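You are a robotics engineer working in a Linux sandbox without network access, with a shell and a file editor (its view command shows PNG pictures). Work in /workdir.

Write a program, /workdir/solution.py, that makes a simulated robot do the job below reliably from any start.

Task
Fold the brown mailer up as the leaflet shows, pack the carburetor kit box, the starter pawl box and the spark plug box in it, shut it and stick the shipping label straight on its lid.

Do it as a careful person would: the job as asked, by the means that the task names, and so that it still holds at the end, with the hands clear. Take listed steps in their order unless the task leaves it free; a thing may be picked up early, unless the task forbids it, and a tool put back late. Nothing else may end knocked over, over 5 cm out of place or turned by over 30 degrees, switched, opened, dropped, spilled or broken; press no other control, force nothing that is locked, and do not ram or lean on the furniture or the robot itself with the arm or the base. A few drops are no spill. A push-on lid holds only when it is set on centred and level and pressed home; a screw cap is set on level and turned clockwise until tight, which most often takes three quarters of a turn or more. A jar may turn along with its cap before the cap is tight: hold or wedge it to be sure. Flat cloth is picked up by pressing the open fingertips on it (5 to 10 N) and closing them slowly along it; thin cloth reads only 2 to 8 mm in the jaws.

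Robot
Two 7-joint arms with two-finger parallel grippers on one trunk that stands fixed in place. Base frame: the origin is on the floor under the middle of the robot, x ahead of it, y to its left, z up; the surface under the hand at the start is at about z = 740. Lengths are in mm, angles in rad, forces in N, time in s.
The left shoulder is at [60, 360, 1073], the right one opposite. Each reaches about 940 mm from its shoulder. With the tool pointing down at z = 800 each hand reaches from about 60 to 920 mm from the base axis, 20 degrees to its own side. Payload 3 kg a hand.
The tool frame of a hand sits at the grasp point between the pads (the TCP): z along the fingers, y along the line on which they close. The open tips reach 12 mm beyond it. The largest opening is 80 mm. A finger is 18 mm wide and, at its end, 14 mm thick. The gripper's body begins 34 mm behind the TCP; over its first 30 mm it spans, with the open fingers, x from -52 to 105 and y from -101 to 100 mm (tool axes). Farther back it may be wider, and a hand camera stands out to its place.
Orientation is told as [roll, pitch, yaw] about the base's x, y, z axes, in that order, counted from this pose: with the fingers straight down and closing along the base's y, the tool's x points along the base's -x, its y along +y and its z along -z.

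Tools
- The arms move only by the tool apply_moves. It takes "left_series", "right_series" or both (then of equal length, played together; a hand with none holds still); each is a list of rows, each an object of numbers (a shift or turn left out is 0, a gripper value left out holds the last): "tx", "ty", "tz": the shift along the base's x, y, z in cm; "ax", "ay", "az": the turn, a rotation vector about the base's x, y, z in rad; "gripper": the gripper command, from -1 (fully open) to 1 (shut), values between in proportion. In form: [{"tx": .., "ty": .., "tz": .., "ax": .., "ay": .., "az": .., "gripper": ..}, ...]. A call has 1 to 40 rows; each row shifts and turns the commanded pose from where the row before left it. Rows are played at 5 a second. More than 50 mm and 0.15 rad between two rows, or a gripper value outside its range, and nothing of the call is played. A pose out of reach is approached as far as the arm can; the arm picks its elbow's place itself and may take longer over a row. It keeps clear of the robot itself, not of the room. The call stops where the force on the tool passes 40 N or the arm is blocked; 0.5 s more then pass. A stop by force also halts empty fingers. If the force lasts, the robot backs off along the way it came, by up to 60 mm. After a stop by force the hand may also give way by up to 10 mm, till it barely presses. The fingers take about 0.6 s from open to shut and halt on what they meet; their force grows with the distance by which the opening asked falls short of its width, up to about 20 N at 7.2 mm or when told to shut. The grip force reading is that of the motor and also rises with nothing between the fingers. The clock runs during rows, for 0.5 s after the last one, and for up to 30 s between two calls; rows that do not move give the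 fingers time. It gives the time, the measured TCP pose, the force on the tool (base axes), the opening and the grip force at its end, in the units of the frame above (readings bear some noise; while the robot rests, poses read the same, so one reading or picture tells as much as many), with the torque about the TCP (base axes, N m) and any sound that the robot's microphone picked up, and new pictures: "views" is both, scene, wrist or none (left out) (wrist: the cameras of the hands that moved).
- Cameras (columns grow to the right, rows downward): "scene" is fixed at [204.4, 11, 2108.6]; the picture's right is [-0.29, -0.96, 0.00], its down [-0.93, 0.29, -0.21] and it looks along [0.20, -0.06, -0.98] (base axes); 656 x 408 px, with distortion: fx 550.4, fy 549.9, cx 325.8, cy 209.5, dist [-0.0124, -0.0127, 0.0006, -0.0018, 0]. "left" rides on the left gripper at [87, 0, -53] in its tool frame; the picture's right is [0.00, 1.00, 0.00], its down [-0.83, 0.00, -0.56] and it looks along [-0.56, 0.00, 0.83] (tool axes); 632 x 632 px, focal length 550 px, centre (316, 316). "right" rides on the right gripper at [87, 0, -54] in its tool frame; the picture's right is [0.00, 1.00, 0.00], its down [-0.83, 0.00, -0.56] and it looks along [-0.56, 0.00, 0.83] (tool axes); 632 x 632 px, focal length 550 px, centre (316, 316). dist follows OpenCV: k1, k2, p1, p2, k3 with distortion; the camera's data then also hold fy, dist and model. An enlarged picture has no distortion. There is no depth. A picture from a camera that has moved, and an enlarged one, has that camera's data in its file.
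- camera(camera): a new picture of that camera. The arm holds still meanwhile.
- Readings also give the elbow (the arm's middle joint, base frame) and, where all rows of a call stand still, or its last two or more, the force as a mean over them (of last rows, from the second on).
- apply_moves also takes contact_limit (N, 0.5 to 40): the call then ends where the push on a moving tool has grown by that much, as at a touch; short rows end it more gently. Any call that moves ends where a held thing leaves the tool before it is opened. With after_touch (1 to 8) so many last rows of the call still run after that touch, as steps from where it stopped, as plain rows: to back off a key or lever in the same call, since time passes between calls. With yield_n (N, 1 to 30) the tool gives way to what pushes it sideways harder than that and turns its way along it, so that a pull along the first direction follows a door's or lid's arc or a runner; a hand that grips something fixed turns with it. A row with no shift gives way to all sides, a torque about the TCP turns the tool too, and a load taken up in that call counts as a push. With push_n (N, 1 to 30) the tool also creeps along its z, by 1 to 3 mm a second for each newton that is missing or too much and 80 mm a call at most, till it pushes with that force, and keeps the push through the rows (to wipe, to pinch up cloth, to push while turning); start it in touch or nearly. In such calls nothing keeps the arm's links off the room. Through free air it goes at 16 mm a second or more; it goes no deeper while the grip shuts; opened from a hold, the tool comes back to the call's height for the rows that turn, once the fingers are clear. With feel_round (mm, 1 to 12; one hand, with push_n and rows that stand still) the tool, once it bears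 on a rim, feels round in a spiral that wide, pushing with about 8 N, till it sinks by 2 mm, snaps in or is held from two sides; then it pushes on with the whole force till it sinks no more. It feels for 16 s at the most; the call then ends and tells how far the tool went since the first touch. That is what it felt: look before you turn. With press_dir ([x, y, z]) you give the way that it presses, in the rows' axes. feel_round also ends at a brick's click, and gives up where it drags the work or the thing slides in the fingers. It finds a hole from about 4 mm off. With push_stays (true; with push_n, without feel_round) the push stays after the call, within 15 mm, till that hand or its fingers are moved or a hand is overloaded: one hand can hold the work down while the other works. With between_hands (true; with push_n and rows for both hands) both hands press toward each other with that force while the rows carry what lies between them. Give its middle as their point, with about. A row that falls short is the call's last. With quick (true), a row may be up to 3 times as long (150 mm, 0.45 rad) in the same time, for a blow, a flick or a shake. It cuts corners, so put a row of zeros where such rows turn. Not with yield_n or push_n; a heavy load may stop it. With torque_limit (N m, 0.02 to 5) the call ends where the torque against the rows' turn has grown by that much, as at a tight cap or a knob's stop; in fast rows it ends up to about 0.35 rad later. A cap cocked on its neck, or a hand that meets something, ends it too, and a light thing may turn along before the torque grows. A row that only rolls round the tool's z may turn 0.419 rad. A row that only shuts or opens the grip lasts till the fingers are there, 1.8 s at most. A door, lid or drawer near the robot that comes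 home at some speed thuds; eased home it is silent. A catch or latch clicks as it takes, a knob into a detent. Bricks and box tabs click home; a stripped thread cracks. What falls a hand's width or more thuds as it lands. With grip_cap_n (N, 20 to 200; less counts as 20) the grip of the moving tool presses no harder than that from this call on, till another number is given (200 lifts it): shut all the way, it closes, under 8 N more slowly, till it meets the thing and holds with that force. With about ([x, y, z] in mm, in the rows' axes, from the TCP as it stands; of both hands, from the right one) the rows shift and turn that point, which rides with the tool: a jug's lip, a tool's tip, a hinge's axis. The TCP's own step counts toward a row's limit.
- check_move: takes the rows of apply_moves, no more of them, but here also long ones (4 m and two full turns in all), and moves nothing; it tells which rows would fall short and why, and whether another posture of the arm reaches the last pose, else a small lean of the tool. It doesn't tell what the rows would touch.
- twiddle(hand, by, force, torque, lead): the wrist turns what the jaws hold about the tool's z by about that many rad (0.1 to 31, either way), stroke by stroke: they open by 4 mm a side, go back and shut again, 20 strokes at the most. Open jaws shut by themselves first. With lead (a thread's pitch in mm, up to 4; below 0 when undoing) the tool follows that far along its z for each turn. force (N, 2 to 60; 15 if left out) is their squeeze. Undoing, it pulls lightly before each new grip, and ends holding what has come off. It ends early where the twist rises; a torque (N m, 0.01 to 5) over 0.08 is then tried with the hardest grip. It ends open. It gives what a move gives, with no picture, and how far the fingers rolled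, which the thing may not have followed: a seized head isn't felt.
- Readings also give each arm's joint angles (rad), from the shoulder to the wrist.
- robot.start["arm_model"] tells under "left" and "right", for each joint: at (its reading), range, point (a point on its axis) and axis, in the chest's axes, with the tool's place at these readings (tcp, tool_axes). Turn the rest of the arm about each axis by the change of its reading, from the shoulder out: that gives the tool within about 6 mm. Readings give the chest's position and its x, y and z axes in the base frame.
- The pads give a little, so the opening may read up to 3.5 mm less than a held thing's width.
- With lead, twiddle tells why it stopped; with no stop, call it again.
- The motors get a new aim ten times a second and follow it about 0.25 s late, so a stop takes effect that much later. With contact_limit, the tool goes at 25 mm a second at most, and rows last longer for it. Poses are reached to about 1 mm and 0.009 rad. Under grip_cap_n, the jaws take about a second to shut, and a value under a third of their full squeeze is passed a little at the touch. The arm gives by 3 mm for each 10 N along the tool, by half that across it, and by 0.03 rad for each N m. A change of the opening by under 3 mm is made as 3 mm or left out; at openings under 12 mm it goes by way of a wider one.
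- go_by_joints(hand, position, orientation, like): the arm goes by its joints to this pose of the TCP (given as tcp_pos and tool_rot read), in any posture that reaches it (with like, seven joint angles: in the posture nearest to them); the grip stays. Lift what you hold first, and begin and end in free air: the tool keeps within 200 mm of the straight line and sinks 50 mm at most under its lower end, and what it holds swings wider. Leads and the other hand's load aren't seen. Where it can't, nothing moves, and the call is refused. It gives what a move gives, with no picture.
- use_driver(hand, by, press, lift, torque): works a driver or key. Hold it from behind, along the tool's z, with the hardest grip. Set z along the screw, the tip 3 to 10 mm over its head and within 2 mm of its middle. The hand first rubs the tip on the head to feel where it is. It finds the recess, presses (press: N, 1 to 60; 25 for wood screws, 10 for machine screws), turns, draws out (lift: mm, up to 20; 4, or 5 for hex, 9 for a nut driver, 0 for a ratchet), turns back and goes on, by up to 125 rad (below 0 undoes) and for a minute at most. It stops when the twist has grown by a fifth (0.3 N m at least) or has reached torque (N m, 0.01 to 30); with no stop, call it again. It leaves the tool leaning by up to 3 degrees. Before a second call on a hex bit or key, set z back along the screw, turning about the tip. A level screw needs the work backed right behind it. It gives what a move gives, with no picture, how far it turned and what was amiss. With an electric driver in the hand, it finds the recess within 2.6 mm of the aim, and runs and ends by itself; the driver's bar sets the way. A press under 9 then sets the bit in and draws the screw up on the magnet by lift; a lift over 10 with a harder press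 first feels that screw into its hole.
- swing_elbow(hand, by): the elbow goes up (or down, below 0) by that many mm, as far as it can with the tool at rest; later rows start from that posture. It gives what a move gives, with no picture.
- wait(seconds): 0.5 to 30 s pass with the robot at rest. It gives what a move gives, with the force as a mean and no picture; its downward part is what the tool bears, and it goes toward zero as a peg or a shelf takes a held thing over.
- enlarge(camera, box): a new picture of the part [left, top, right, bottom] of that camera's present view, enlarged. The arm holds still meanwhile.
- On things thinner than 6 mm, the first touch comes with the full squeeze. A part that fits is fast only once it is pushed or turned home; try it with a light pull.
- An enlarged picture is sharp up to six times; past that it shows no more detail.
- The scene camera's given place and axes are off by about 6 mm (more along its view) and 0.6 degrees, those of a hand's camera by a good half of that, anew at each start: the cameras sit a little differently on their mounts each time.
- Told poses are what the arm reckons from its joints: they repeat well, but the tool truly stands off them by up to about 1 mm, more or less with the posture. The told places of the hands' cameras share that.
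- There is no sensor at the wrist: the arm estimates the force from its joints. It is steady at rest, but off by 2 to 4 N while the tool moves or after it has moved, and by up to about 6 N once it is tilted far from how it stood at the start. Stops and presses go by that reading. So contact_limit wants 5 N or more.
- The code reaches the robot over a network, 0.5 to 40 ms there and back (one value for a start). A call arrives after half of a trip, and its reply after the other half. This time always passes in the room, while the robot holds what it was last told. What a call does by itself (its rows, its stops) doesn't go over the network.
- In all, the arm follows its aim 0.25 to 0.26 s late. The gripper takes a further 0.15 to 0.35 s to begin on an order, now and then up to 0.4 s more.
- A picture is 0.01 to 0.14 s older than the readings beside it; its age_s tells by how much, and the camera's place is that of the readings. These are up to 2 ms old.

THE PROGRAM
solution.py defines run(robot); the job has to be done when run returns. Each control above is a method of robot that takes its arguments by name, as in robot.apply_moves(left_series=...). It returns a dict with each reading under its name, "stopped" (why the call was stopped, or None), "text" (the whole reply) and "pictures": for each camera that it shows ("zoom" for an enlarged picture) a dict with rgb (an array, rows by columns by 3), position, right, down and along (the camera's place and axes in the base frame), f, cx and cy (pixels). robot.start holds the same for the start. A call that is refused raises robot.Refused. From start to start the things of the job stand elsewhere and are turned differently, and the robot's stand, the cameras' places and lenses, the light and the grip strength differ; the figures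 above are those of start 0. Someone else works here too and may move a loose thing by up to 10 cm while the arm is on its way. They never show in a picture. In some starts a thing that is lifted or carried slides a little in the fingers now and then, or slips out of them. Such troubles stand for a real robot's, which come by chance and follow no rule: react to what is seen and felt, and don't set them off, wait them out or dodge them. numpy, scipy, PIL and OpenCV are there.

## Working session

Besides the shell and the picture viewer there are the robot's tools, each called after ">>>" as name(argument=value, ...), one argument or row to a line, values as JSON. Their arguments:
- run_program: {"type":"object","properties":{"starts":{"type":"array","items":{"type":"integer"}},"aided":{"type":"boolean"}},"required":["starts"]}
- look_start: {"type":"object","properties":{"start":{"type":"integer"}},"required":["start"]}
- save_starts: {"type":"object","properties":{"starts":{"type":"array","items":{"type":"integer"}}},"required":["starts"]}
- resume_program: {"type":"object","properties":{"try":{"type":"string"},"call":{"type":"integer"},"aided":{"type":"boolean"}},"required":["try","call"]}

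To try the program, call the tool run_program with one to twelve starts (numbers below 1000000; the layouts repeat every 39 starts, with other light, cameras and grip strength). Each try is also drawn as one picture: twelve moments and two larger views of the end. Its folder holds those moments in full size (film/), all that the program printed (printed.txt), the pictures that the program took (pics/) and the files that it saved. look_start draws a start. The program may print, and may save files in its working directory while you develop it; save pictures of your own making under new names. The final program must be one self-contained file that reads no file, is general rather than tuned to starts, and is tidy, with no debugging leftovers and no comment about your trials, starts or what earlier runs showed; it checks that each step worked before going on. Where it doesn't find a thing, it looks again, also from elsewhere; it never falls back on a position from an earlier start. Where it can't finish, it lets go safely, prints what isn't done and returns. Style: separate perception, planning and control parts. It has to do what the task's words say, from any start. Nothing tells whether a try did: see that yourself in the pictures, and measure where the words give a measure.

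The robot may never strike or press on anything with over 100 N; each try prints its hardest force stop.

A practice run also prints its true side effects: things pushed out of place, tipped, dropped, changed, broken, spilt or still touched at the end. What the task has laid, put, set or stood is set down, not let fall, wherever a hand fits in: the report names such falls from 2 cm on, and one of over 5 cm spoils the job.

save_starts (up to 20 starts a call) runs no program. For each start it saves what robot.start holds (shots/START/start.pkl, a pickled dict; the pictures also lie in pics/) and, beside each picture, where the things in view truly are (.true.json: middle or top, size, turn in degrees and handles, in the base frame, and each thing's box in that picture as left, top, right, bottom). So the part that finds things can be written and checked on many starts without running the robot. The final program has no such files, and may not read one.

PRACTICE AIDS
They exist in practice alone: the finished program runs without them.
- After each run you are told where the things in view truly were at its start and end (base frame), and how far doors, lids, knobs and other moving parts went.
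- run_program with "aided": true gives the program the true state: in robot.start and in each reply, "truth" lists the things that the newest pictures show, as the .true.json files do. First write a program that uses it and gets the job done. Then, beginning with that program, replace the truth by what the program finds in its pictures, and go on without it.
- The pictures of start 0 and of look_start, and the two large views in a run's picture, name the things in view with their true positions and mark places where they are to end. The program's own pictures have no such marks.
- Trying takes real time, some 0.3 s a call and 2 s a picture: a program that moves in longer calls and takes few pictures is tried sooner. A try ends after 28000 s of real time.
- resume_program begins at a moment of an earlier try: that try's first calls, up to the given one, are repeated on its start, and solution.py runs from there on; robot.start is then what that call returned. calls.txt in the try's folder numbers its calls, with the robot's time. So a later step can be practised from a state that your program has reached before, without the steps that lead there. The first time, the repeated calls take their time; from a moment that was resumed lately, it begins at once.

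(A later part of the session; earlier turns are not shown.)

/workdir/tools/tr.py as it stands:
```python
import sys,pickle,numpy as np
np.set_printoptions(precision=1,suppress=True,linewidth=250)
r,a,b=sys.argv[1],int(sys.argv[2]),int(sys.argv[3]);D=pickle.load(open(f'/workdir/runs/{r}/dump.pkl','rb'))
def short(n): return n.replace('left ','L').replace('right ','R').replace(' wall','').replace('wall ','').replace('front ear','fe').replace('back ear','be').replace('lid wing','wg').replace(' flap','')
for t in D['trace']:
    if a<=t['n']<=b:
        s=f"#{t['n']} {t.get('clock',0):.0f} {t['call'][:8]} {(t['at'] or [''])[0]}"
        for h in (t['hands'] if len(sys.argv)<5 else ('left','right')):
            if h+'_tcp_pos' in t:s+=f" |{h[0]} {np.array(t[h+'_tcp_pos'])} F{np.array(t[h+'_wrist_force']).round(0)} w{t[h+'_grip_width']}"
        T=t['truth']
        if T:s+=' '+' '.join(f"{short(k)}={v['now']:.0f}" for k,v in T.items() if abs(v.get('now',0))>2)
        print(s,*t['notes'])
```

```bash
cd /workdir && cat dev/side.py; ls runs | tail -50; python3 tools/tr.py 069_start19 150 260 | tail -45
```

```text
def on_side(F,phi,top,inner,r,lam,w=None,dz=0):
    """the inner finger on the inner wall, r from its crease; without w the outer finger backs the outer wall"""
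    e=lambda a:A(cos(a),sin(a));psi=phi+top+inner;K=A(99,1.4)+65*e(phi)+6.5*e(phi+top)
    if psi<90-lam: q,at=K+61.8*e(psi),lambda w:(0,w/2+13.3,TIP-61.8+r)
    else: q,at=K+r*e(psi)+1.4*e(psi-90),lambda w:(0,w/2+13.3*(psi<180-lam),TIP)
    if w is None:w=(101.9+q[1]*cos(phi)-q[0])/cos(lam)
    return F(q[0],0,q[1]+dz,0,(lam,0),w,at(w))
def ang(b,n,dflt): return dflt if b.dry else b.T[n]['now']
def raise_side(b,h,G):
    o=OTHER[h];F=G.of(h);b.travel(h,F(255,0,130,0,(20,0),36))
    E=lambda u,z:F(u,0,z,0,(20,0),36,(0,18+13.3,TIP-16))
    b.move(**{o:[pin(G,r,0) for r in(4,8,12,12,12,12)],h:[E(250,z) for z in(110,100,90,80)]+[E(242,65),E(224,65)]},step=10,turn=4)
    b.move(**{o:[pin(G,r,0) for r in(8,4,0)],h:[E(u,65) for u in(223,220,216)]},turn=2)
    b.go(h,[on_side(F,*k) for k in((35,8,7,46,20,36),(45,13,12,46,20,36))],step=8,views='wrist');rep(b,'raised',h)
def press_ear(b,o,G):
    th=ang(b,'back wall',68);C=lambda t,dz=0:G(96.5,61.7+60.3*cos(t)-33*sin(t)-2,1.4+60.3*sin(t)+33*cos(t)+dz,0,(0,-8),80,(0,46.6,TIP))
    b.travel(o,[C(th,70)+G.d(0,-25,0),C(th,35)]);b.go(o,C(th,8),step=9);kw=dict(push_n=14,push_stays=True,press_dir=[0,0,-1])
    b.stay(o,7,**kw);d=b.cmd[o].p-C(th).p;b.go(o,[C(t)+d for t in np.linspace(th,92,8)[1:]]+[C(92)+d],views='both',**kw);rep(b,f'ear pressed {d}',o);b.show([o])
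def roll_side(b,h,F):
    F=F.of(h);S=lambda *k,**kw:on_side(F,*k,**kw)
    def go(P,step=7):
        r=b.go(h,P,views='wrist',step=step,turn=5);a=b.ang(h+' outer wall',h+' wall top',h+' inner wall')
        print(b.n,F.inv(b.pose(h).p),round(P[-1].w,1),a,F.R.T@b.force(h),r[h+'_grip_width'],r[h+'_grasp_force'],F.inv(A(*b.T['brown mailer']['centre']))[:2],[l[:90] for l in r['text'].split('\n') if 'click' in l or 'sound' in l])
        return a[1] or 0
    go([S(60,20,15,44,20,42),S(75,30,15,42,22,49),S(85,44,14,40,24,49),S(88,57,15,40,24,49),S(89.5,68,27,40,24)])
    go([S(89.5,72,25,r,24) for r in(33,26,19,13,9,9,9)])
    go([S(89.5,86,25,9,21,dz=-1.5),S(89.5,100,28,9,18,dz=-3)]+[S(89.5,100,28,9,18,dz=-3)]*10,3)
    go([S(89.5,100,45,16,12,dz=-2),S(89.5,98,56,28,5,dz=-1),S(89.5,94,65,41,0)],5)
    Q=lambda z,w:F(100.9-max(w,9.3)/2,0,z,0,w=w)
    go([Q(28,19),Q(28,15),Q(28.5,12),Q(28.5,12)]);t=go([Q(28.5,0)]*5)
    if t<84:t=go([Q(24,0),Q(21,0),Q(19,0),Q(17,0)])
    if t<84:t=go([Q(19,7)]*5)
    if t<84:t=go([Q(17,7),Q(15,7)])
    if t<84:t=go([Q(17,12)]*5)
    go([b.cmd[h].grip(30)]*4);go([F(95.8,0,130,0,w=30)],25)
    if ang(b,h+' inner wall',90)+ang(b,h+' wall top',90)<168:raise Stop('not locked')
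def sides(b,G):
    st=dict(front=85,back=68,lid=-22,fear=90,bear=90);b.card(G,**st)
    raise_side(b,'right',G);F=G.of('right')
    b.go('right',[on_side(F,*k) for k in((60,15,15,44,18,36),(80,20,15,42,12,36),(60,13,12,44,18,36),(40,9,9,46,20,36),(32,6,6,46,20,36))],step=10)
    unpinch(b,'left',G);press_ear(b,'left',here(b).of('left'));st.update(back=90);b.card(G,**st)
    F=here(b);b.go('right',on_side(F,45,13,12,46,20,36),step=8);roll_side(b,'right',F);second(b,G)
def second(b,G):
    F=here(b);st=dict(front=85,back=86,lid=-22,fear=90,bear=90,outerR=90,topR=90,innerR=90);b.card(G,**st)
    lift(b,'left',70);b.travel('left',F.of('left')(255,0,150,0,(20,0),36));b.cam('scene');rep(b,'first side')
    G=pinch(b,'right');G=shift(b,'right',G,10,-60);b.card(G,**st);raise_side(b,'left',G);roll_side(b,'left',G);unpinch(b,'right',G)
052_start13
052_start2
052_start20
053_start13
053_start14
053_start17
053_start27
053_start32
053_start33
053_start4
054_start24
055_start24
056_start24
057_start24
058_start24
059_start24
060_start24
061_start24
062_start24
063_start24
064_start10
064_start15
064_start22
064_start28
064_start33
064_start35
064_start4
064_start7
065_start14
065_start19
065_start2
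065_start24
065_start25
065_start27
065_start35
066_start14
066_start19
066_start2
066_start24
066_start25
066_start27
066_start35
067_start2
068_start19
069_start14
069_start19
069_start2
069_start24
069_start27
069_start35
#216 361 apply_mo press:1428 |r [ 480.2 -161.7  757. ] F[ 1. -0. 12.] w79.6 Rfe=89 Rbe=87
#217 362 apply_mo fold_ear:1687 |l [512.8 172.7 785.4] F[-0. -0.  1.] w79.8 Rfe=89 Rbe=87
#218 368 apply_mo fold_ear:1688 |l [507.2  43.4 785.3] F[-1. -1.  0.] w79.9 back=66 Lbe=150 Rfe=89 front=84 Rbe=87 lid=-22
#219 375 wait fold_ear:1689 back=66 Lbe=150 Rfe=89 front=84 Rbe=87 lid=-22
#220 377 apply_mo fold_ear:1690 |l [486.8 106.  787.4] F[-1. -2.  0.] w79.8 Lbe=88 back=66 Lfe=-8 Rfe=89 Rbe=87
#221 378 apply_mo fold_ear:1692 |l [475.1 110.6 851.2] F[-1. -1. -0.] w79.8 Lbe=88 Rfe=89 Rbe=87 Lfe=-8 back=66
#222 381 go_by_jo stand_by:1417 |l [480.  194.3 889.3] F[-2. -2. -0.] w79.8 Rfe=89 Rbe=87 Lbe=88 Lfe=-8
#223 382 go_by_jo stand_by:1417 |l [485.7 278.1 927.4] F[-2. -2.  0.] w79.8 Rfe=89 Rbe=87 front=84 back=66
#224 384 apply_mo fold_ear:1695 |r [ 479.1 -162.9  883.7] F[0. 1. 0.] w79.6 Rbe=87 Rfe=89 Lbe=88
#225 0 enlarge look:1389 Rbe=87 Rfe=89 Lbe=88
#226 0 camera look:1389 Rbe=87 Rfe=89 Lbe=88
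#227 0 camera look:1389 Rbe=87 Rfe=89 Lbe=88
#228 385 apply_mo fold_ear:1681 |l [485.2 277.7 927.3] F[-2. -1.  0.] w0.0 Rbe=87 Rfe=89 Lbe=88
#229 389 go_by_jo fold_ear:1681 |l [375.7 159.8 917.7] F[-2. -2.  1.] w0.0 Rbe=87 Lfe=-8 Rfe=89 Lbe=88
#230 390 go_by_jo fold_ear:1681 |l [367.6 150.7 916.8] F[-1. -0.  2.] w0.0 Rbe=87 Lfe=-8 Rfe=89 front=84 Lbe=88
#231 391 apply_mo pinch:1433 |r [ 479.1 -162.5  883.2] F[-0.  0. -0.] w39.6 Rbe=87 Lfe=-8 Rfe=89 front=84 Lbe=88
#232 393 go_by_jo pinch:1433 |r [400.3 -46.1 871.7] F[0. 1. 0.] w39.6 Rfe=89 front=84 Lfe=-8 Rbe=87 back=66 Lbe=88
#233 394 apply_mo pinch:1434 |r [408.  -45.4 787.8] F[-0.  0.  2.] w35.6 Rfe=89 front=84 Rbe=87 Lfe=-8 back=66 Lbe=88
#234 398 apply_mo pinch:1435 |r [408.1 -45.5 787.8] F[-0.  0.  2.] w2.8 Rfe=89 front=85 Rbe=87 Lfe=-8 back=66 Lbe=88
#235 398 apply_mo fold_ear:1686 |r [408.2 -45.3 787.6] F[-1. -3. 10.] w2.8 Rfe=89 front=85 Rbe=87 Lfe=-8 back=66 Lbe=88
#236 400 apply_mo fold_ear:1687 |l [367.6 151.  787.3] F[-2. -3.  2.] w0.0 Lfe=-8 Rfe=89 front=85 Rbe=87 Lbe=88
#237 405 apply_mo fold_ear:1688 |l [436.3  86.8 787. ] F[ 1. -1.  1.] w0.0 Lfe=153 Rfe=89 front=85 Lbe=88 Rbe=87 back=66
#238 412 wait fold_ear:1689 Lfe=153 Rfe=89 front=85 Lbe=88 Rbe=87 back=66
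#239 414 apply_mo fold_ear:1690 |l [428.  156.  787.3] F[ 1. -2.  1.] w0.0 Lfe=90 Rfe=89 front=85 Lbe=88 Rbe=87
#240 415 apply_mo fold_ear:1692 |l [428.2 156.5 852.4] F[-0. -2. -1.] w0.0 Rfe=89 front=85 Lfe=90 Lbe=88 Rbe=87
#241 418 go_by_jo stand_by:1417 |l [485.  279.1 926.9] F[-1. -1.  0.] w0.0 Rfe=89 front=85 Rbe=87 back=66 Lfe=90
#242 421 apply_mo unpinch:1441 |r [399.6 -46.5 881.7] F[-0.  0. -1.] w29.8 Rfe=89 front=84 Rbe=87 back=66 Lfe=90
#243 0 enlarge look:1389 Rfe=89 front=84 Rbe=87 back=66 Lfe=90
#244 0 camera look:1389 Rfe=89 front=84 Rbe=87 back=66 Lfe=90
#245 0 camera look:1389 Rfe=89 front=84 Rbe=87 back=66 Lfe=90
#246 422 apply_mo roll_side:1725 |l [485.5 278.5 926.7] F[-1. -0.  1.] w36.0 Rfe=89 front=84 Rbe=87 back=66 Lfe=90
#247 425 go_by_jo roll_side:1725 |l [460.4 309.  861. ] F[-1. -2.  0.] w36.0 Rfe=89 front=84 Rbe=87 back=66 Lfe=90
#248 426 apply_mo pinch:1433 |r [399.6 -46.5 881.4] F[0. 1. 0.] w39.8 Rfe=89 front=84 Rbe=87 back=66 Lfe=90
#249 426 go_by_jo pinch:1433 |r [401.1 -46.  871.3] F[-0.  0.  1.] w39.8 Rfe=89 front=84 Rbe=87 back=66 Lfe=90
#250 428 apply_mo pinch:1434 |r [408.  -45.6 787.7] F[0. 2. 2.] w35.8 Rfe=89 front=84 Rbe=87 back=66 Lfe=90
#251 431 apply_mo pinch:1435 |r [408.2 -45.7 787.7] F[0. 2. 2.] w2.8 Rfe=89 front=85 Rbe=87 back=66 Lfe=90
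#252 0 enlarge look:1389 Rfe=89 front=85 Rbe=87 back=66 Lfe=90
#253 0 camera look:1389 Rfe=89 front=85 Rbe=87 back=66 Lfe=90
#254 0 camera look:1389 Rfe=89 front=85 Rbe=87 back=66 Lfe=90
#255 434 apply_mo raise_side:1704 |l [464.5 279.6 790.7] F[0. 6. 0.] w35.2 |r [408.2 -58.4 792.5] F[-2. -5.  2.] w2.8 Rfe=88 front=85 Router=11 Rbe=86 back=66
#256 436 apply_mo raise_side:1707 |l [464.2 270.3 790.8] F[ 0.  1. -0.] w35.8 |r [407.7 -46.3 788. ] F[-0. -1.  2.] w2.8 Rfe=88 Linner=10 front=85 Ltop=10 Rbe=86 Louter=20 Lfe=90
#257 438 apply_mo raise_side:1709 |l [465.6 225.5 836.5] F[0. 2. 0.] w35.9 Rfe=88 Linner=11 Ltop=12 front=85 Louter=46 Rbe=86 Lbe=88 Lfe=90
#258 443 apply_mo roll_side:1731 |l [464.4 257.9 808.5] F[-2. -2.  1.] w36.0 Rfe=88 front=85 Louter=40 Rbe=86 Lfe=90 Lbe=88
#259 446 apply_mo unpinch:1441 |r [399.9 -46.6 881.4] F[-0.  0.  0.] w29.8 Rfe=88 Louter=40 front=84 Lfe=90 Lbe=88 Rbe=86
#260 447 apply_mo square_back_wall:1714 |r [399.8 -46.5 881.4] F[-0.  1.  1.] w80.0 Rfe=88 Louter=40 front=84 Lfe=90 Lbe=88 Rbe=86
```

```bash
cd /workdir && cat dev/dry2.py; cat dev/close.py; cat dev/label.py
```

```text
"""kinematic dry run: python3 dev/dry2.py layouts [from to]"""
import sys,pickle,json,types,collections,numpy as np
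sys.path.insert(0,'/workdir')
src=''.join(open(f).read() for f in sorted(__import__('glob').glob('/workdir/src/[1-5]*.py')))
S=types.ModuleType('sol');exec(compile(src,'sol','exec'),S.__dict__);globals().update({k:v for k,v in S.__dict__.items() if k[0]!='_'})
np.set_printoptions(precision=1,suppress=True,linewidth=200)
EDGE=json.load(open('/workdir/tools/edges.json'))
def parts(w):
    P={'body':((-20,-102,-108),(20,102,-34)),'cam':((72,-20,-83),(108,20,-50)),'stalk':((20,-10,-95),(72,10,-70)),'blk':((-52,-17,-84),(-20,17,-46)),'l7':((-42,-42,-260),(42,42,-108)),
       'f+':((-9,w/2,-8),(9,w/2+13.3,12.2)),'f-':((-9,-w/2-13.3,-8),(9,-w/2,12.2)),'u+':((-10,w/2+2,-34),(10,w/2+23,-14)),'u-':((-10,-w/2-23,-34),(10,-w/2-2,-14))}
    return list(P),np.array([v[0] for v in P.values()],float),np.array([v[1] for v in P.values()],float)
def cloud(lo,hi,d=14): return np.stack(np.meshgrid(*[np.linspace(a,b,int((b-a)/d)+2) for a,b in zip(lo,hi)]),-1).reshape(-1,3)
def boxd(pts,lo,hi):
    q=np.maximum(lo[:,None]-pts,pts-hi[:,None]);return np.linalg.norm(np.maximum(q,0),axis=2)+np.minimum(q.max(2),0)
PC={k:(lambda g,p:g[polygon_distance(*g.T,p.outline)<1])(cloud(p.outline.min(0).tolist()+[0],p.outline.max(0).tolist()+[0],12)[::2,:2],p) for k,p in PANELS.items()}
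def links(K,q):
    c,C,P,Ax=K.forward(q);a=Ax[5]*K.side
    L=[(P[3],P[3]*.45+P[4]*.55,62),(P[3]*.45+P[4]*.55+a*45,P[4]+a*70,45),(P[4],P[4]+a*60,52),(P[4],c-C[:,2]*215,50),(c-C[:,2]*155,c-C[:,2]*245,48)]
    return np.concatenate([np.c_[np.linspace(a,b,6),[r]*6] for a,b,r in L])
class Fake:
    class Refused(Exception):pass
    def __init__(s,n):
        st=pickle.load(open(f'/workdir/shots/{n}/start.pkl','rb'));st.update(text='',stopped=None);s.start=st;s.s=dict(st);s.t=0;s.n=0
        s.K={h:Kinematics(st['arm_model'][h],h,vec(*st['chest position'])) for h in HANDS};s.q={h:vec(*st[h+'_joint angles']) for h in HANDS}
        s.K['left'].low[1]=s.K['right'].low[1]=-1.73
        s.P={h:(vec(*st[h+'_tcp_pos']),Rotation.from_euler('xyz',st[h+'_tool_rot']).as_matrix()@FINGERS_DOWN) for h in HANDS}
        s.T={}
        for c in('scene','left','right'):s.T.update({t['name']:t for t in json.load(open(f'/workdir/shots/{n}/pics/000_{c}.true.json'))['things']})
        s.edge=EDGE[str(n)];t=s.T['shipping label'];s.label=Frame(t['centre'],t['yaw'],height=815)
        s.feeder=cloud((-60,-28,-75),(60,92,0),15)@s.label.axes.T+s.label.origin;s.worst={};s.card=None
        s.leaf=np.array([(s.edge+490+z*.3,y,740+z) for y in range(-250,251,25) for z in range(0,266,22)])
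    def where(s):
        f=sys._getframe(2);L=[]
        while f:
            if f.f_code.co_filename=='sol' and isinstance(f.f_locals.get('self'),Workplace):L.append(f'{f.f_code.co_name}:{f.f_lineno-L0}')
            f=f.f_back
        return f'{s.step}.'+'<'.join(L[:2])
    def note(s,k,v,lim):
        if v<lim:k=(s.at,k);s.worst[k]=min(s.worst.get(k,1e9),v)
    def check(s,P,q,moving,free):
        J=s.job
        if J.mailer and s.card is not J.mailer:
            s.card=J.mailer;pl=J.mailer.placements();s.pts=np.concatenate([PC[k]@R[:,:2].T+t for k,(R,t) in pl.items()]);s.names=[k for k in pl for _ in PC[k]]
        Kk={h:links(s.K[h],q[h]) for h in HANDS};H={h:parts(s.s[h+'_grip_width']) for h in HANDS}
        a,b=Kk.values();s.note('arms',(np.linalg.norm(a[:,None,:3]-b[:,:3],axis=2)-a[:,3:]-b[:,3]).min(),20)
        for h in HANDS:
            o=OTHER[h];N,lo,hi=H[h];loc=lambda X_:(X_-P[h][0])@P[h][1]
            d=boxd(loc(Kk[o][:,:3]),lo[:4],hi[:4])-Kk[o][:,3];s.note(h[0]+' hand/arm',d.min(),25)
            if h not in moving:continue
            m=np.minimum(q[h]-s.K[h].low,s.K[h].high-q[h]);s.note(f'{h[0]} j{m.argmin()+1}',m.min()*100,10);s.note(h[0]+' j2neg',q[h][1]*100,0)
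            if np.linalg.norm(P[h][0]-P[o][0])<330:
                pts=np.concatenate([cloud(l,u,22) for l,u in zip(*H[o][1:])])@P[o][1].T+P[o][0];d=boxd(loc(pts),lo,hi).min(1);s.note(f'{h[0]} {N[d.argmin()]}/hand',d.min(),15)
            V=np.array([list(itertools.product(*zip(l,u))) for l,u in zip(lo,hi)])@P[h][1].T+P[h][0];z=np.where(V[...,0]>s.edge,V[...,2],999).min(1)[:9 if free else 5];s.note(f'{h[0]} {N[z.argmin()]}/table',z.min()-740,6)
            s.note(h[0]+' arm/table',(Kk[h][:,2]-Kk[h][:,3]).min()-740,20)
            for name,pts,k,lim in(('feeder',s.feeder,9 if 'label' not in s.at else 5,10),('leaflet',s.leaf,9,10)):
                d=boxd(loc(pts),lo[:k],hi[:k]).min(1);s.note(f'{h[0]} {N[d.argmin()]}/{name}',d.min(),lim)
            if s.card and (free or '-c' in sys.argv):
                k=9 if free else 5;d=boxd(loc(s.pts),lo[:k],hi[:k]);i,j=np.unravel_index(d.argmin(),d.shape);s.note(f'{h[0]} {N[i]}/{s.names[j]}',d.min(),10 if free else 3)
                d=np.linalg.norm(Kk[h][:,None,:3]-s.pts[::3],axis=2)-Kk[h][:,3:];s.note(f'{h[0]} arm/card',d.min(),5)
            for n,B in J.boxes.items():
                if n not in J.packed and np.linalg.norm(P[h][0][:2]-B[:2])<200 and not('pick_box' in s.at or 'pack' in s.at or 'park' in s.at):
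                    d=boxd(loc(B.corners),lo,hi).min(1);s.note(f'{h[0]} {N[d.argmin()]}/box',d.min(),10)
    def reply(s):
        for h in HANDS:s.s.update({h+'_tcp_pos':s.P[h][0].tolist(),h+'_tool_rot':Rotation.from_matrix(s.P[h][1]@FINGERS_DOWN).as_euler('xyz').tolist(),h+'_joint angles':s.q[h].tolist()})
        s.n+=1;return dict(s.s)
    def solve(s,h,q):
        p,R=s.P[h];pose=types.SimpleNamespace(p=p,axes=R);q=np.clip(s.K[h].reach(q,pose,3),s.K[h].low,s.K[h].high);e=np.linalg.norm(s.K[h].forward(q)[0]-p);s.note(h[0]+' reach',-e,-2.5);return q
    def apply_moves(s,left_series=None,right_series=None,**kw):
        R={h:r for h,r in(('left',left_series),('right',right_series)) if r};s.at=s.where();n=len(next(iter(R.values())));s.t+=n*.2+.5;assert n<=40
        for i in range(n):
            moved=False
            for h,rows in R.items():
                r=rows[i];d=vec(r['tx'],r['ty'],r['tz'])*10;a=vec(r['ax'],r['ay'],r['az']);assert np.linalg.norm(d)<=50 and np.linalg.norm(a)<=.15,(s.at,d,a)
                s.P[h]=(s.P[h][0]+d,Rotation.from_rotvec(a).as_matrix()@s.P[h][1]);s.s[h+'_grip_width']=round(40*(1-r['gripper']),1)
                if abs(np.r_[d,a]).max()>1e-6:s.q[h]=s.solve(h,s.q[h]);moved=True
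                s.s[h+'_wrist_force']=[0,0,kw.get('push_n',0)]
            if moved and (i%2 or i==n-1):s.check(s.P,s.q,R,False)
        return s.reply()
    def go_by_joints(s,hand,position,orientation,like):
        h=hand;s.at=s.where()+'T';q0=s.q[h];s.P[h]=(vec(*position),Rotation.from_euler('xyz',orientation).as_matrix()@FINGERS_DOWN);s.q[h]=s.solve(h,vec(*like));D=abs(s.q[h]-q0).max();s.t+=.6+D*1.4;s.s[h+'_wrist_force']=[0,0,0]
        for t in np.linspace(0,1,int(D/.12)+2)[1:]:
            q=q0+(s.q[h]-q0)*t;s.check({**s.P,h:s.K[h].forward(q)[:2]},{**s.q,h:q},[h],True)
        return s.reply()
    def wait(s,seconds):s.t+=seconds;return s.reply()
class Blind:
    def __getattr__(s,k):return lambda *a:None
class Dry(Job):
    def __init__(s,r):
        super().__init__(r);s.r=r;r.job=s;s.eyes=Blind();real=s.arms.width
        def width(h):
            f=sys._getframe(1);n=f.f_code.co_name
            return {'pinch':2.9,'pinch_flap':2.9,'roll_side':9.1,'lock_side':9.1,'pick_label':.4}.get(n) or (f.f_locals['box'].size[1] if 'box' in f.f_locals else real(h))
        s.arms.width=width
    def survey(s):
        T=s.r.T;t=T['brown mailer'];s.mailer=Mailer.flat(*t['centre'][:2],t['yaw']);s.edge=s.r.edge;s.label=s.r.label
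        s.boxes={k:Box(*T[k]['centre'][:2],T[k]['yaw'],BOX_SIZES[k]) if k in T else Box(s.edge+300,480,0,BOX_SIZES[k]) for k in BOX_SIZES}
        for h in HANDS:s.arms.unfold(h,rest_pose(h))
    def look(s,worked=None,*a,**k):s.mailer=s.mailer.folded(worked or {})
    def search(s,finder,views,hand):
        L=sys._getframe(1).f_locals;return s.boxes[L['name']] if 'name' in L else s.label
    def pack(s,name):super().pack(name);s.packed[name]=1
L0=src[:src.index('ENDS = {')].count('\n')-6
def one(n):
    r=Fake(n);j=Dry(r);err=''
    for i,(name,f) in enumerate(j.steps()[:TO]):
        r.step=i
        try:f()
        except Failed as e:err=f'{name}: {e}';break
        if i<FROM:r.worst={}
    return n,r.worst,err,r.t,r.n,tuple(j.places or ())
a=[x for x in sys.argv[1:] if x[0]!='-'];FROM,TO=(int(a[1]),int(a[2])) if len(a)>1 else (0,99)
if __name__=='__main__':
    import multiprocessing as mp
    A=collections.defaultdict(list)
    for n,w,err,t,c,pl in mp.Pool(2).imap(one,range(39) if a[0]=='all' else map(int,a[0].split(','))):
        if err or a[0]!='all':print(n,f'{t:.0f}s {c} calls',np.array(pl).ravel(),err)
        for k,v in w.items():A[k].append((round(v),n))
    G=collections.defaultdict(list)
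    for (at,k),v in A.items():v.sort();G[at].append(f'{k} '+','.join(f'{x}@{n}' for x,n in v[:2])+(f'(x{len(v)})' if len(v)>2 else ''))
    for at,v in sorted(G.items(),key=lambda a:int(a[0].split('.')[0])):print(at,'|',' ; '.join(v[:5]))
BOX=dict(front=88,back=86,fear=90,bear=90,outer=90,top=90,inner=90)
def pack(b):
    h='left';F=here(b);L=F.of(h);b.card(F,lid=-22,**BOX);b.travel('right',F(260,-40,170,60,w=30))
    for n,u in(('carburetor kit box',-42),('starter pawl box',11),('spark plug box',51)):
        t=b.T[n];yaw=(t['yaw']+150)%180-150;w=t['size'][1];z=t['size'][2]-9
        P=lambda dz,w:Pose(A(*t['centre'][:2],740+z+TIP+dz),yaw,A(0,0),w)
        b.travel(h,[b.cmd[h]+L.d(80,0,20),P(110,w+24)]);b.go(h,[P(25,w+24)],step=30);b.go(h,[P(0,w+24)],step=9);b.go(h,[P(0,w-7)]*4+[P(95,w-7)],step=25);print(n,b.last['left_grip_width'],b.force(h))
        Q=lambda z,w,u=u:L(u,4,z,0,(0,0),w)
        b.travel(h,[Q(105,w-7,170),Q(105,w-7)]);b.go(h,Q(42,w-7),step=22);b.go(h,Q(25.5,w-7),step=6);f=b.force(h);b.go(h,[Q(25.5,w+14)]*4+[Q(110,w+14)],step=25,views='wrist');rep(b,f'{f} {F.inv(A(*b.T[n]["centre"]))} {b.T[n]["yaw"]}')
class Lid:
    def __init__(s,wall,a): s.H=A(0,61.7+64.8*cos(wall),1.4+64.8*sin(wall));s.a=a;s.S=A(0,cos(a),sin(a));s.N=A(0,-sin(a),cos(a));s.C=s.H+119*s.S
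def flap_pinch(G,D,tau,r,w,u=50,out=15):
    f=A(0,cos(D.a+tau),sin(D.a+tau));n=A(0,-f[2],f[1])
    return aim(G,D.C+r*f+u*X,-f*cos(out)-X*sin(out),n,w,(0,0,TIP))
def on_wing(F,D,eps,up=0,w=30):
    e=np.clip(eps,0,90);dirs=lambda a:(cos(a)*X+sin(a)*D.N,sin(a)*X-cos(a)*D.N);al,m=dirs(eps);ae,me=dirs(e)
    lam=np.interp(eps,(0,90,150),(18,28,52));z=-cos(lam)*D.S-sin(lam)*ae
    return aim(F,D.H+87.5*X+72*D.S+np.interp(eps,(90,130),(41,46))*al+1.4*m-up*z,z,-me,w,(np.interp(eps,(85,100),(0,-9)),-w/2,TIP))
def lid_of(b): w=ang(b,'back wall',86);return Lid(w,w+ang(b,'lid',-22))
def wing(b,h,tau):
    o=OTHER[h];F=here(b).of(h);G=F.of(o);D=lid_of(b);P=lambda r,w:flap_pinch(G,D,tau,r,w)
    b.travel(o,[P(100,50)+G.d(90,-30,0),P(85,50)],40);b.travel(h,[on_wing(F,D,-18,90)+F.d(40,-20,0),on_wing(F,D,-18,60)],62)
    b.move(**{o:P(30,50),h:on_wing(F,D,-18)},step=15);b.go(o,[P(30,20)]*2+[P(30,0)]*5,views='scene');rep(b,f'flap pinched {b.last[o+"_grip_width"]}',o)
    for es in((0,15,30,45,60,75,90),(105,120,135,150)):
        b.go(h,[on_wing(F,D,e) for e in es],step=9,views='both');rep(b,f'{h} wing {es[-1]}',h)
    b.wait(5);b.go(h,[on_wing(F,D,e) for e in(130,110,90,75)]+[on_wing(F,D,75,70)],step=14,views='both');rep(b,'free',h);return G,D
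def hold_rim(b,h,F,n=18):
    print('POST',b.q(h),b.arm[h].swivel(b.q(h)))
    P=lambda z:F(95.5,-5,z,90,(22,0),60,(-9,0,TIP))
    b.travel(h,[P(200)+F.d(60,-30,0),P(110)+F.d(20,-10,0)],40);b.go(h,P(80),step=9);b.stay(h,10,push_n=n,push_stays=True,press_dir=[0,0,-1]);print('rim',b.force(h),F.inv(b.pose(h).p-P(0).p+F.o))
def peg(G,D,tau,slack=0,r=34,up=0,u=15):
    """front fingertip on the flap, back fingertip on the lid"""
    beta=np.interp(D.a,(55,90,120,160),(0,18,33,38));g=180-tau-beta
    f=A(0,cos(D.a+tau),sin(D.a+tau));m=A(0,f[2],-f[1]);z=A(0,cos(D.a+180-beta),sin(D.a+180-beta));w=r*sin(g)+max(0,r*cos(g))*np.tan(rad(beta))+3.4+slack
    return aim(G,D.C+r*f+1.4*m+u*X-(up+max(0,-13.3*np.tan(rad(90-g))))*z,z,A(0,z[2],-z[1]),w,(0,w/2,TIP))
def shut(b):
    F=here(b);b.card(F,lid=-22,**BOX);tau=ang(b,'tuck flap',0)
    G,D=wing(b,'left',tau);b.card(F,lid=-22,wingL=90,**BOX);b.go('right',[flap_pinch(G,D,tau,30,40)]*4+[flap_pinch(G,D,tau,90,40),flap_pinch(G,D,tau,100,40)+G.d(120,-30,0)],step=25,views='both');rep(b,'let go')
    tau=ang(b,'tuck flap',0);G,D=wing(b,'right',tau);b.card(F,lid=-22,wing=90,**BOX);hold_rim(b,'right',here(b));h='left';wall=ang(b,'back wall',86);b.card(F,lid=-35,wing=90,**BOX)
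    path=[(np.interp(t,(0,50),(D.a,47)),t) for t in range(10,111,10)]
    b.go(h,[flap_pinch(G,Lid(wall,a),t,30,0) for a,t in path],views='both');rep(b,'flap turned',h);b.wait(4)
    b.go(h,[flap_pinch(G,Lid(wall,a),t,30,0) for a,t in((49,100),(52,85),(56,68))]);D=Lid(wall,56)
    b.go(h,[flap_pinch(G,D,68,30,36)]*4+[flap_pinch(G,D,68,85,36)],step=20,views='both');rep(b,'flap free',h)
    G=here(b).of(h);a=wall+ang(b,'lid',-30);tau=ang(b,'tuck flap',65);D=Lid(wall,a);b.card(F,lid=a-wall,wing=90,tuck=tau,**BOX)
    b.travel(h,[peg(G,Lid(wall,110),tau,25,up=60),peg(G,D,tau,25,up=45),peg(G,D,tau,25,up=20)],40);b.card(F,lid=90,wing=90,tuck=90,**BOX)
    b.go(h,[peg(G,Lid(wall,a+k),t,sl) for k,t,sl in((0,tau,25),(4,85,16),(10,100,8),(18,112,2))],step=8,views='both');rep(b,'pegged',h)
    for As in((100,110,120),(130,140,150),(155,160)):
        b.go(h,[peg(G,Lid(wall,x),112) for x in As],step=9,views='both');rep(b,f'lid {As[-1]}',h)
    P=lambda v,z,lv,w=56:G(15,v,z,90,(0,lv),w,(0,-w/2,TIP));q=G.inv(b.cmd[h].p+b.cmd[h].R@A(0,21.5,TIP));print('back tip',q)
    b.go(h,[P(q[1]-3,q[2]-3,-24),P(-28,80,-10),P(-32,72,0)],step=4,views='both');rep(b,'down',h)
    b.go(h,P(-32,65,0),step=2,views='both');rep(b,'home',h);b.show([h])
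    b.go(h,P(-32,130,0),step=20);lift(b,'right',80);b.wait(2);rep(b,'shut',None,'scene')
def nip(F,v,z,w,lam,u=0):
    """the lower pad's tip at v, z"""
    return F(u,v,z,90,(0,-lam),w,(0,w/2,TIP))
def job(b):
    t=b.T['shipping label'];L=Fr(t['centre'],t['yaw'],1,815);h='right'
    lam={689:55,601:45,652:35}.get(round(t['centre'][0]),45);N=lambda v,z,w:nip(L,v,z,w,lam);K=b.arm[h]
    def tell(tag):
        t=b.T['shipping label'];print(tag,L.inv(A(*t['centre'])),t['yaw'],t['tilt'],t['foot_top_z'],b.force(h),b.last['right_grip_width'])
    m,q=K.best(N(-40,0,0));H=N(-60,90,0);m2,q=K.ease(q,H,20,0);print('POSTURE',lam,m,m2,q)
    tv,tz=-50+14*sin(lam),-14*cos(lam)-3;w=(4-tz)/sin(lam)
    b.joints(h,H,q);S=N(tv-22,tz,w)
    b.go(h,[S+Z*30,S],step=20);b.go(h,N(tv,tz,w),step=6,views='wrist')
    b.go(h,[N(tv,tz+9,w),N(tv,tz+14,w/2),N(tv+2,tz+18,0)]+[N(tv+2,tz+18,0)]*3,step=5,views='wrist');tell('shut')
    b.go(h,[N(-30,30,0),N(-15,70,0),N(-5,130,0)],step=12,views='wrist');tell('up')
    if b.dry:return
    c=b.r.start['pictures']['scene']
    def look(tag):
        p=project(c,L.p(0,20,30));b.zoom('scene',[p[0]-55,p[1]-45,p[0]+55,p[1]+45]);tell(tag)
    look('hang')
    for v,z in((20,75),(10,50),(-8,14)):
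        b.go(h,N(v,z,0),step=8,views='wrist');tell(f'{v} {z}')
    b.go(h,[N(-8,14,0).grip(16)]*4+[N(-40,16,16),N(-70,40,16)],step=7,views='wrist');look('end')
```

```bash
cd /workdir && python3 tools/tr.py 069_start19 259 285; for r in 054 058 059 060 061 062 063; do echo == $r; cut -c1-230 runs/${r}_start24/printed.txt | tail -22; done
```

```text
#259 446 apply_mo unpinch:1441 |r [399.9 -46.6 881.4] F[-0.  0.  0.] w29.8 Rfe=88 Louter=40 front=84 Lfe=90 Lbe=88 Rbe=86
#260 447 apply_mo square_back_wall:1714 |r [399.8 -46.5 881.4] F[-0.  1.  1.] w80.0 Rfe=88 Louter=40 front=84 Lfe=90 Lbe=88 Rbe=86
#261 450 go_by_jo square_back_wall:1714 |r [ 511.8 -116.4  880.4] F[-0.  1. -0.] w80.0 Rbe=86 Louter=40 Rfe=88 Lfe=90 Lbe=88
#262 451 go_by_jo square_back_wall:1714 |r [ 529.  -115.4  857.1] F[1. 1. 1.] w80.0 Rbe=86 Louter=40 Rfe=88 Lfe=90
#263 452 apply_mo square_back_wall:1715 |r [ 529.2 -115.4  830.3] F[-1.  1.  1.] w80.0 Rbe=86 Rfe=88 Louter=40 Lfe=90
#264 454 apply_mo square_back_wall:1717 |r [ 528.6 -113.9  820.3] F[-1.  1. 12.] w80.0 Rbe=90 Rfe=88 Louter=39 Lfe=90
#265 456 apply_mo square_back_wall:1719 |r [ 499.6 -115.6  811.6] F[-1. -1. 11.] w79.9 Rbe=90 Rfe=88 Louter=39 Lfe=90
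#266 0 enlarge look:1389 Rbe=90 Rfe=88 Louter=39 Lfe=90
#267 0 camera look:1389 Rbe=90 Rfe=88 Louter=39 Lfe=90
#268 0 camera look:1389 Rbe=90 Rfe=88 Louter=39 Lfe=90
#269 458 apply_mo roll_side:1736 |l [469.  224.5 837.9] F[-4.  2.  4.] w35.8 Linner=4 Rbe=90 Ltop=4 Rfe=88 Louter=54
#270 463 apply_mo roll_side:1738 |l [473.5 108.2 808.4] F[-3.  0.  4.] w53.6 Ltop=69 Linner=24 Louter=90 Lfe=90 Lbe=90 Rbe=92 Rfe=88
#271 465 apply_mo roll_side:1738 |l [473.4 122.7 817. ] F[-0. -4.  1.] w20.5 Ltop=72 Linner=19 Louter=87 Lfe=90 Lbe=90 Rbe=95 Rfe=88
#272 468 apply_mo roll_side:1738 |l [473.2 121.  817. ] F[-4. -1. 29.] w18.6 Ltop=82 Linner=12 Louter=87 Lfe=90 Lbe=90 Rbe=95 Rfe=88
#273 469 apply_mo roll_side:1738 |l [474.1 120.3 817.8] F[ 0. -1.  5.] w18.1 Ltop=80 Linner=16 Louter=87 Lfe=90 Lbe=89 Rbe=92 Rfe=88 STOP stopped in row 3 (left hand): the force on the tool passed its limit at 54 N (the readings are from after the stop); the commanded pose is now the mea
#274 471 apply_mo back_off:1460 |l [474.  121.4 818.2] F[-2. -1.  3.] w41.9 Ltop=67 Linner=15 Louter=90 Lfe=90 Lbe=90 Rbe=92 Rfe=88
#275 473 apply_mo back_off:1462 |l [472.3 139.9 884.5] F[-1. -3.  1.] w41.9 Linner=11 Rbe=92 Rfe=88 Ltop=44 Lfe=90
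#276 474 apply_mo back_off:1463 |l [473.2 140.  929.9] F[-0. -1. -1.] w41.9 Rbe=92 Rfe=88 Linner=11 Ltop=44 back=88
#277 475 apply_mo back_off:1460 |r [ 499.7 -114.7  810.1] F[2. 1. 3.] w80.0 Rbe=92 Rfe=88 Linner=11 Ltop=44 back=88
#278 477 apply_mo back_off:1462 |r [ 489.6 -115.7  878.4] F[1. 2. 0.] w80.0 Linner=11 Rbe=87 Rfe=88 Ltop=44 Lbe=88
#279 478 apply_mo back_off:1463 |r [ 489.1 -115.1  929.6] F[ 0.  2. -1.] w80.0 Linner=11 Ltop=44 Lbe=88 Lfe=90 Rbe=87 Louter=49 Rfe=88 lid=-23
#280 479 apply_mo back_off:1467 |l [473.3 139.8 929.7] F[-1. -1. -1.] w79.9 Linner=11 Ltop=44 Lbe=88 Lfe=90 Rbe=87 Louter=49 Rfe=88 lid=-23
#281 482 go_by_jo back_off:1467 |l [484.8 275.4 927. ] F[-2. -3.  1.] w79.9 Linner=11 Rbe=87 Rfe=88 Ltop=44 lid=-23
#282 485 go_by_jo back_off:1467 |r [ 477.2 -227.2  927. ] F[ 1.  2. -0.] w80.0 Linner=11 Ltop=44 Louter=49 Rfe=88 Lbe=88
== 054
#5 raised: Lbe=87 Lfe=89 Louter=1 Ltop=0 Rbe=89 Rfe=89 Rinner=10 Router=47 Rtop=11 front=85 | [429.0, 74.0, 742.0] -90.0 t0 rF=[ 2.5 -0.  -0.7]
#7 unpinched: Lbe=87 Lfe=89 Louter=1 Ltop=0 Rbe=89 Rfe=89 Rinner=1 Router=39 Rtop=1 front=85 | [429.0, 74.0, 741.0] -90.0 t0 lF=[-0.4  1.5  2.3]
   POSTURE left 39 [ 2.  -0.7 -1.8  2.6 -1.3  0.7  1.2]
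#14 ear pressed [-0.6 -0.5 -2.1]: Lbe=88 Lfe=89 Louter=1 Ltop=0 Rbe=89 Rfe=89 Rinner=1 Router=39 Rtop=1 | [431.0, 75.0, 741.0] -91.0 t0 lF=[-0.7  3.1 13.2]
#14 t=368.1 L p=[454.  216.4 811.7] e=[0. 0. 0.] F=[ 3.1 -0.8 13.2] w=79.7 q=[ 2.1 -0.7 -1.9  2.6 -1.5  0.7  1.4] 
#16 (89, 88, 22, 0, 56): Lbe=89 Lfe=89 Louter=1 Ltop=0 Rbe=90 Rfe=89 Rinner=14 Router=88 Rtop=69 | [431.0, 75.0, 741.0] -91.0 t0 rF=[-1.8 -1.   3.8]
#17 (89, 135, 22, 0, 38): Lbe=89 Lfe=89 Louter=1 Ltop=0 Rbe=90 Rfe=90 Rinner=59 Router=89 Rtop=73 | [430.0, 75.0, 741.0] -91.0 t0 rF=[-0.8 -0.7  3.4]
#18 (89, 162, 22, 0, 20): Lbe=90 Lfe=89 Louter=1 Ltop=0 Rbe=90 Rfe=90 Rinner=90 Router=90 Rtop=74 | [430.0, 76.0, 741.0] -91.0 t0 rF=[-3.1 -0.9  3.3]
#19 t=378.9 R p=[428.6 -18.8 783.2] e=[-0.7  2.   1. ] F=[ 0.4  2.1 -0.1] w=13.4 q=[-0.1  0.6  0.7  2.3 -0.9  0.5  1.4] STOP stopped in row 2 (right hand): the held thing left the tool; the commanded pose is now the measured one
ENDED stopped in row 2 (right hand): the held thing left the tool; the commanded pose is now the measured one
== 058
1 [95.7  0.1 35.6] [-0.2  0.2] [89.0, 72.7, 94.2] [-5.9 -0.5  6.5] 29.8 1.2 []
2 [96.6 -0.4 35.9] [-0.2  0.1] [90.0, 68.9, 111.1] [-0.5 -1.5  7.5] 9.1 35.0 []
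3 [96.6 -0.3 35.9] [-0.2  0.1] [90.0, 68.7, 111.3] [ 2.1 -3.8 17.3] 9.1 35.3 []
4 [96.6 -0.2 35.9] [-0.5  0.1] [90.0, 68.8, 111.3] [ 4.  -5.3 25.4] 9.1 35.3 []
5 [96.6 -0.1 35.8] [-0.5  0. ] [90.0, 69.0, 111.0] [ 4.5 -8.8 35.4] 9.1 34.8 []
6 [96.6 -0.1 35.8] [-0.5  0. ] [90.0, 69.1, 110.9] [-0.4 -4.4 15.9] 9.1 35.2 []
7 [96.6 -0.4 35.9] [-0.4  0. ] [90.0, 69.0, 111.0] [-4.4 -1.   0.9] 9.1 34.9 []
8 [96.8 -0.  36. ] [-0.3  2.2] [90.0, 69.2, 110.8] [ 0.4 -0.6  4.2] 9.4 34.5 []
9 [96.6 -0.2 36. ] [-0.2  5. ] [90.0, 69.5, 110.6] [ 1.1 -2.4  5.1] 10.1 34.3 []
10 [96.6  0.1 36. ] [-0.2  5.1] [90.0, 69.4, 110.7] [ 2.6 -4.4 12.1] 10.1 34.9 []
11 [96.6  0.1 36.1] [-0.3  4.9] [89.7, 67.2, 101.3] [-0.5 -0.6  2.7] 30.0 0.1 []
#12 up: Lbe=88 Lfe=89 Louter=1 Ltop=0 Rfe=88 Rinner=76 Router=82 Rtop=47 | [433.0, 72.0, 743.0] -91.0 t1 rF=[ 0.2  0.3 -1. ]
== 059
1 [96.3 -0.6 37.9] 16 [89.6, 69.8, 104.9] [-1.8 -1.  -0.9] 16.6 1.0 []
2 [96.3 -0.7 38.2] 8.5 [90.0, 69.1, 110.9] [ 1.6 -1.2 -0.6] 9.4 18.7 []
3 [96.6  0.1 35.8] 8.5 [90.0, 69.1, 110.9] [10.5 -7.9 27.5] 9.4 18.2 []
4 [96.1 -0.1 37.5] 8.5 [90.0, 68.8, 111.2] [ 1.9 -2.5 -0.5] 9.4 18.5 []
5 [95.9  0.1 37.8] 16 [89.7, 66.4, 107.9] [-1.6 -0.6 -1.1] 16.6 0.5 []
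6 [96.  -0.  37.7] 7.5 [90.1, 67.0, 112.9] [-0.3 -0.9 -0.5] 9.4 8.1 []
7 [96.1  0.2 35.9] 7.5 [90.1, 68.2, 111.8] [ 7.7 -6.7 29.3] 9.4 8.4 []
8 [95.8 -0.  37.5] 7.5 [90.0, 68.2, 111.8] [-0.9 -0.7 -0.6] 9.4 7.7 []
9 [95.7 -0.2 37.6] 16 [89.7, 66.1, 108.4] [-1.4 -1.2 -1.3] 16.6 0.6 []
10 [95.7 -0.4 37.2] 6 [90.1, 66.8, 113.1] [-0.6 -1.  -0.9] 9.1 23.2 []
11 [96.  -0.2 35.8] 6 [90.1, 67.0, 112.9] [ 6.5 -7.5 29.2] 9.1 22.8 []
12 [95.7 -0.3 37.4] 6 [90.1, 66.9, 113.0] [-2.1 -0.4 -0.6] 9.1 22.9 []
13 [95.5 -0.3 37.8] 30 [89.2, 62.4, 102.7] [-1.6 -0.4  0.2] 30.2 0.1 []
#14 up: Lbe=89 Lfe=89 Louter=1 Ltop=0 Rfe=89 Rinner=84 Router=87 Rtop=53 | [431.0, 74.0, 742.0] -91.0 t0 rF=[ 0.4 -0.5  0.2]
== 060
2 [83.7 -0.2 68.6] 53.5 [91.4, 78.9, 10.7] [ 2.7 -0.9  3.2] 53.3 0.1 [-10.    1.8] []
3 [98.8 -0.8 76.4] 19.9 [78.5, 87.3, 6.7] [ 0.3 -0.8  0.7] 20.4 1.8 [-9.   1.8] []
4 [96.6 -0.7 75.2] 18.2 [79.2, 93.4, 8.3] [ 0.7 -4.1 21.6] 19.7 8.0 [-9.   1.8] []
#5 t=380.6 R p=[429.5 -14.4 816.1] e=[ 0.1  0.  35.5] F=[1.3 0.2 3.9] w=22.8 q=[-0.2  0.5  0.8  2.4 -0.7  0.3  1.2] STOP stopped in row 4 (right hand): the force on the tool passed its limit at 48 N (the readings are from after th
ENDED stopped in row 4 (right hand): the force on the tool passed its limit at 48 N (the readings are from after the stop); the commanded pose is now the measured one
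== 061
#1 start: Lbe=1 Lfe=90 Rfe=89 Rinner=1 Router=39 Rtop=1 | [430.0, 75.0, 742.0] -90.0 t0
   LIMIT left [356.4 189.6 876.6] [ 1.3 -0.3 -0.9  3.   0.1  0.1 -1.3]
   LIMIT left [356.8 174.6 871.6] [ 1.2 -0.2 -0.6  3.   0.7  0.1 -1.7]
   LIMIT left [357.4 152.1 864.1] [-1.5  0.2  1.9  3.   0.1  0.  -1.2]
   refused left [357.7 144.6 861.6] [-1.3  0.7  1.4  2.8 -1.4  0.4 -0.1] [ 423.8 -158.   808.9]
   POSTURE left 13 [-1.3  0.2  1.8  3.   0.   0.  -1.1]
#12 pinched 2.9: Lfe=90 Rfe=89 Rinner=1 Router=39 Rtop=1 front=85 | [431.0, 76.0, 742.0] -89.0 t0 lF=[-0.1  0.1  1.1]
14 [83.1  0.3 68.7] 53.5 [91.3, 78.7, 11.0] [ 2.8 -1.7  3. ] 53.5 0.1 [-1.  1.] []
15 [98.4 -0.  77.5] 19.9 [87.0, 80.3, 5.8] [ 1.3 -1.7  3.2] 19.7 0.8 [-1.  0.] []
   (left the tool) stopped in row 10 (right hand)
17 [96.8 -0.1 68. ] 18.2 [88.4, 96.2, 39.0] [-1.9 -0.4  4.9] 18.5 2.5 [-1.  0.] []
18 [89.8  0.1 40. ] 25.4 [89.1, 97.5, 62.4] [-1.6  0.4  2.6] 26.2 0.9 [-0. -1.] []
19 [93.6 -0.1 40.5] 12 [89.0, 82.1, 85.7] [-4.9 -1.6  2.8] 17.5 24.4 [ 1. -1.] []
20 [95.6  0.3 41.6] 8 [89.8, 69.5, 108.8] [-2.7 -1.6  6.1] 10.1 11.0 [0. 0.] []
#21 t=406.8 R p=[434.1 -19.5 776. ] e=[1.4 0.7 9.8] F=[-0.3  0.   1. ] w=10.1 q=[ 0.   0.6  0.6  2.3 -0.8  0.5  1.3] STOP stopped in row 3 (right hand): the force on the tool passed its limit at 40 N (the readings are from after t
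ENDED stopped in row 3 (right hand): the force on the tool passed its limit at 40 N (the readings are from after the stop); the commanded pose is now the measured one
== 062
1 [95.8  0.7 40.3] 0 [90.0, 67.6, 112.4] [-1.1 -0.2  2.1] 9.1 35.3 [-0. -1.] []
2 [95.6  0.8 40.1] 0 [90.3, 69.0, 111.0] [ 4.7 -7.3 34.4] 9.1 35.4 [-0. -1.] []
3 [95.4  1.3 34.8] 7 [89.7, 81.7, 98.6] [ 0.2 -2.5 15.8] 9.6 11.7 [-0. -1.] ['heard: click, click']
4 [95.4  1.4 34.6] 7 [89.8, 82.4, 98.0] [ 1.9 -3.5 25.2] 9.6 11.7 [-0. -1.] []
5 [94.1  1.3 33.6] 12 [90.4, 89.6, 89.8] [ 1.7 -2.  16. ] 12.5 0.1 [-0. -1.] []
6 [94.4  1.2 33.8] 30 [89.5, 89.5, 89.9] [-0.2 -0.5  0.2] 30.5 0.1 [-0. -1.] []
7 [ 96.2   0.3 140.3] 30 [89.5, 89.5, 89.9] [-1.2 -0.6 -0.8] 30.5 0.0 [-0. -1.] []
== 063
[500.8  -9.2 755. ] [-1.1 -1.7  5. ]
#5 twist 30, 6 N:  | [499.0, -11.0, 741.0] -86.0 t0 rF=[ 1.  -1.   6.8]
[0.09, 0.15, -0.46]
#7 twist -30, 15 N:  | [496.0, -10.0, 741.0] -90.0 t0 rF=[ 1.6  1.9 16.6]
[-0.05, 0.26, 0.64]
#8 drag -30:  | [470.0, -10.0, 741.0] -91.0 t0 rF=[ 0.1  5.5 11.6]
#12 inner wall twist -20, 10 N:  | [487.0, -13.0, 742.0] -96.0 t0 rF=[-0.9  0.7 11.1]
[-0.23, 0.3, 0.06]
```

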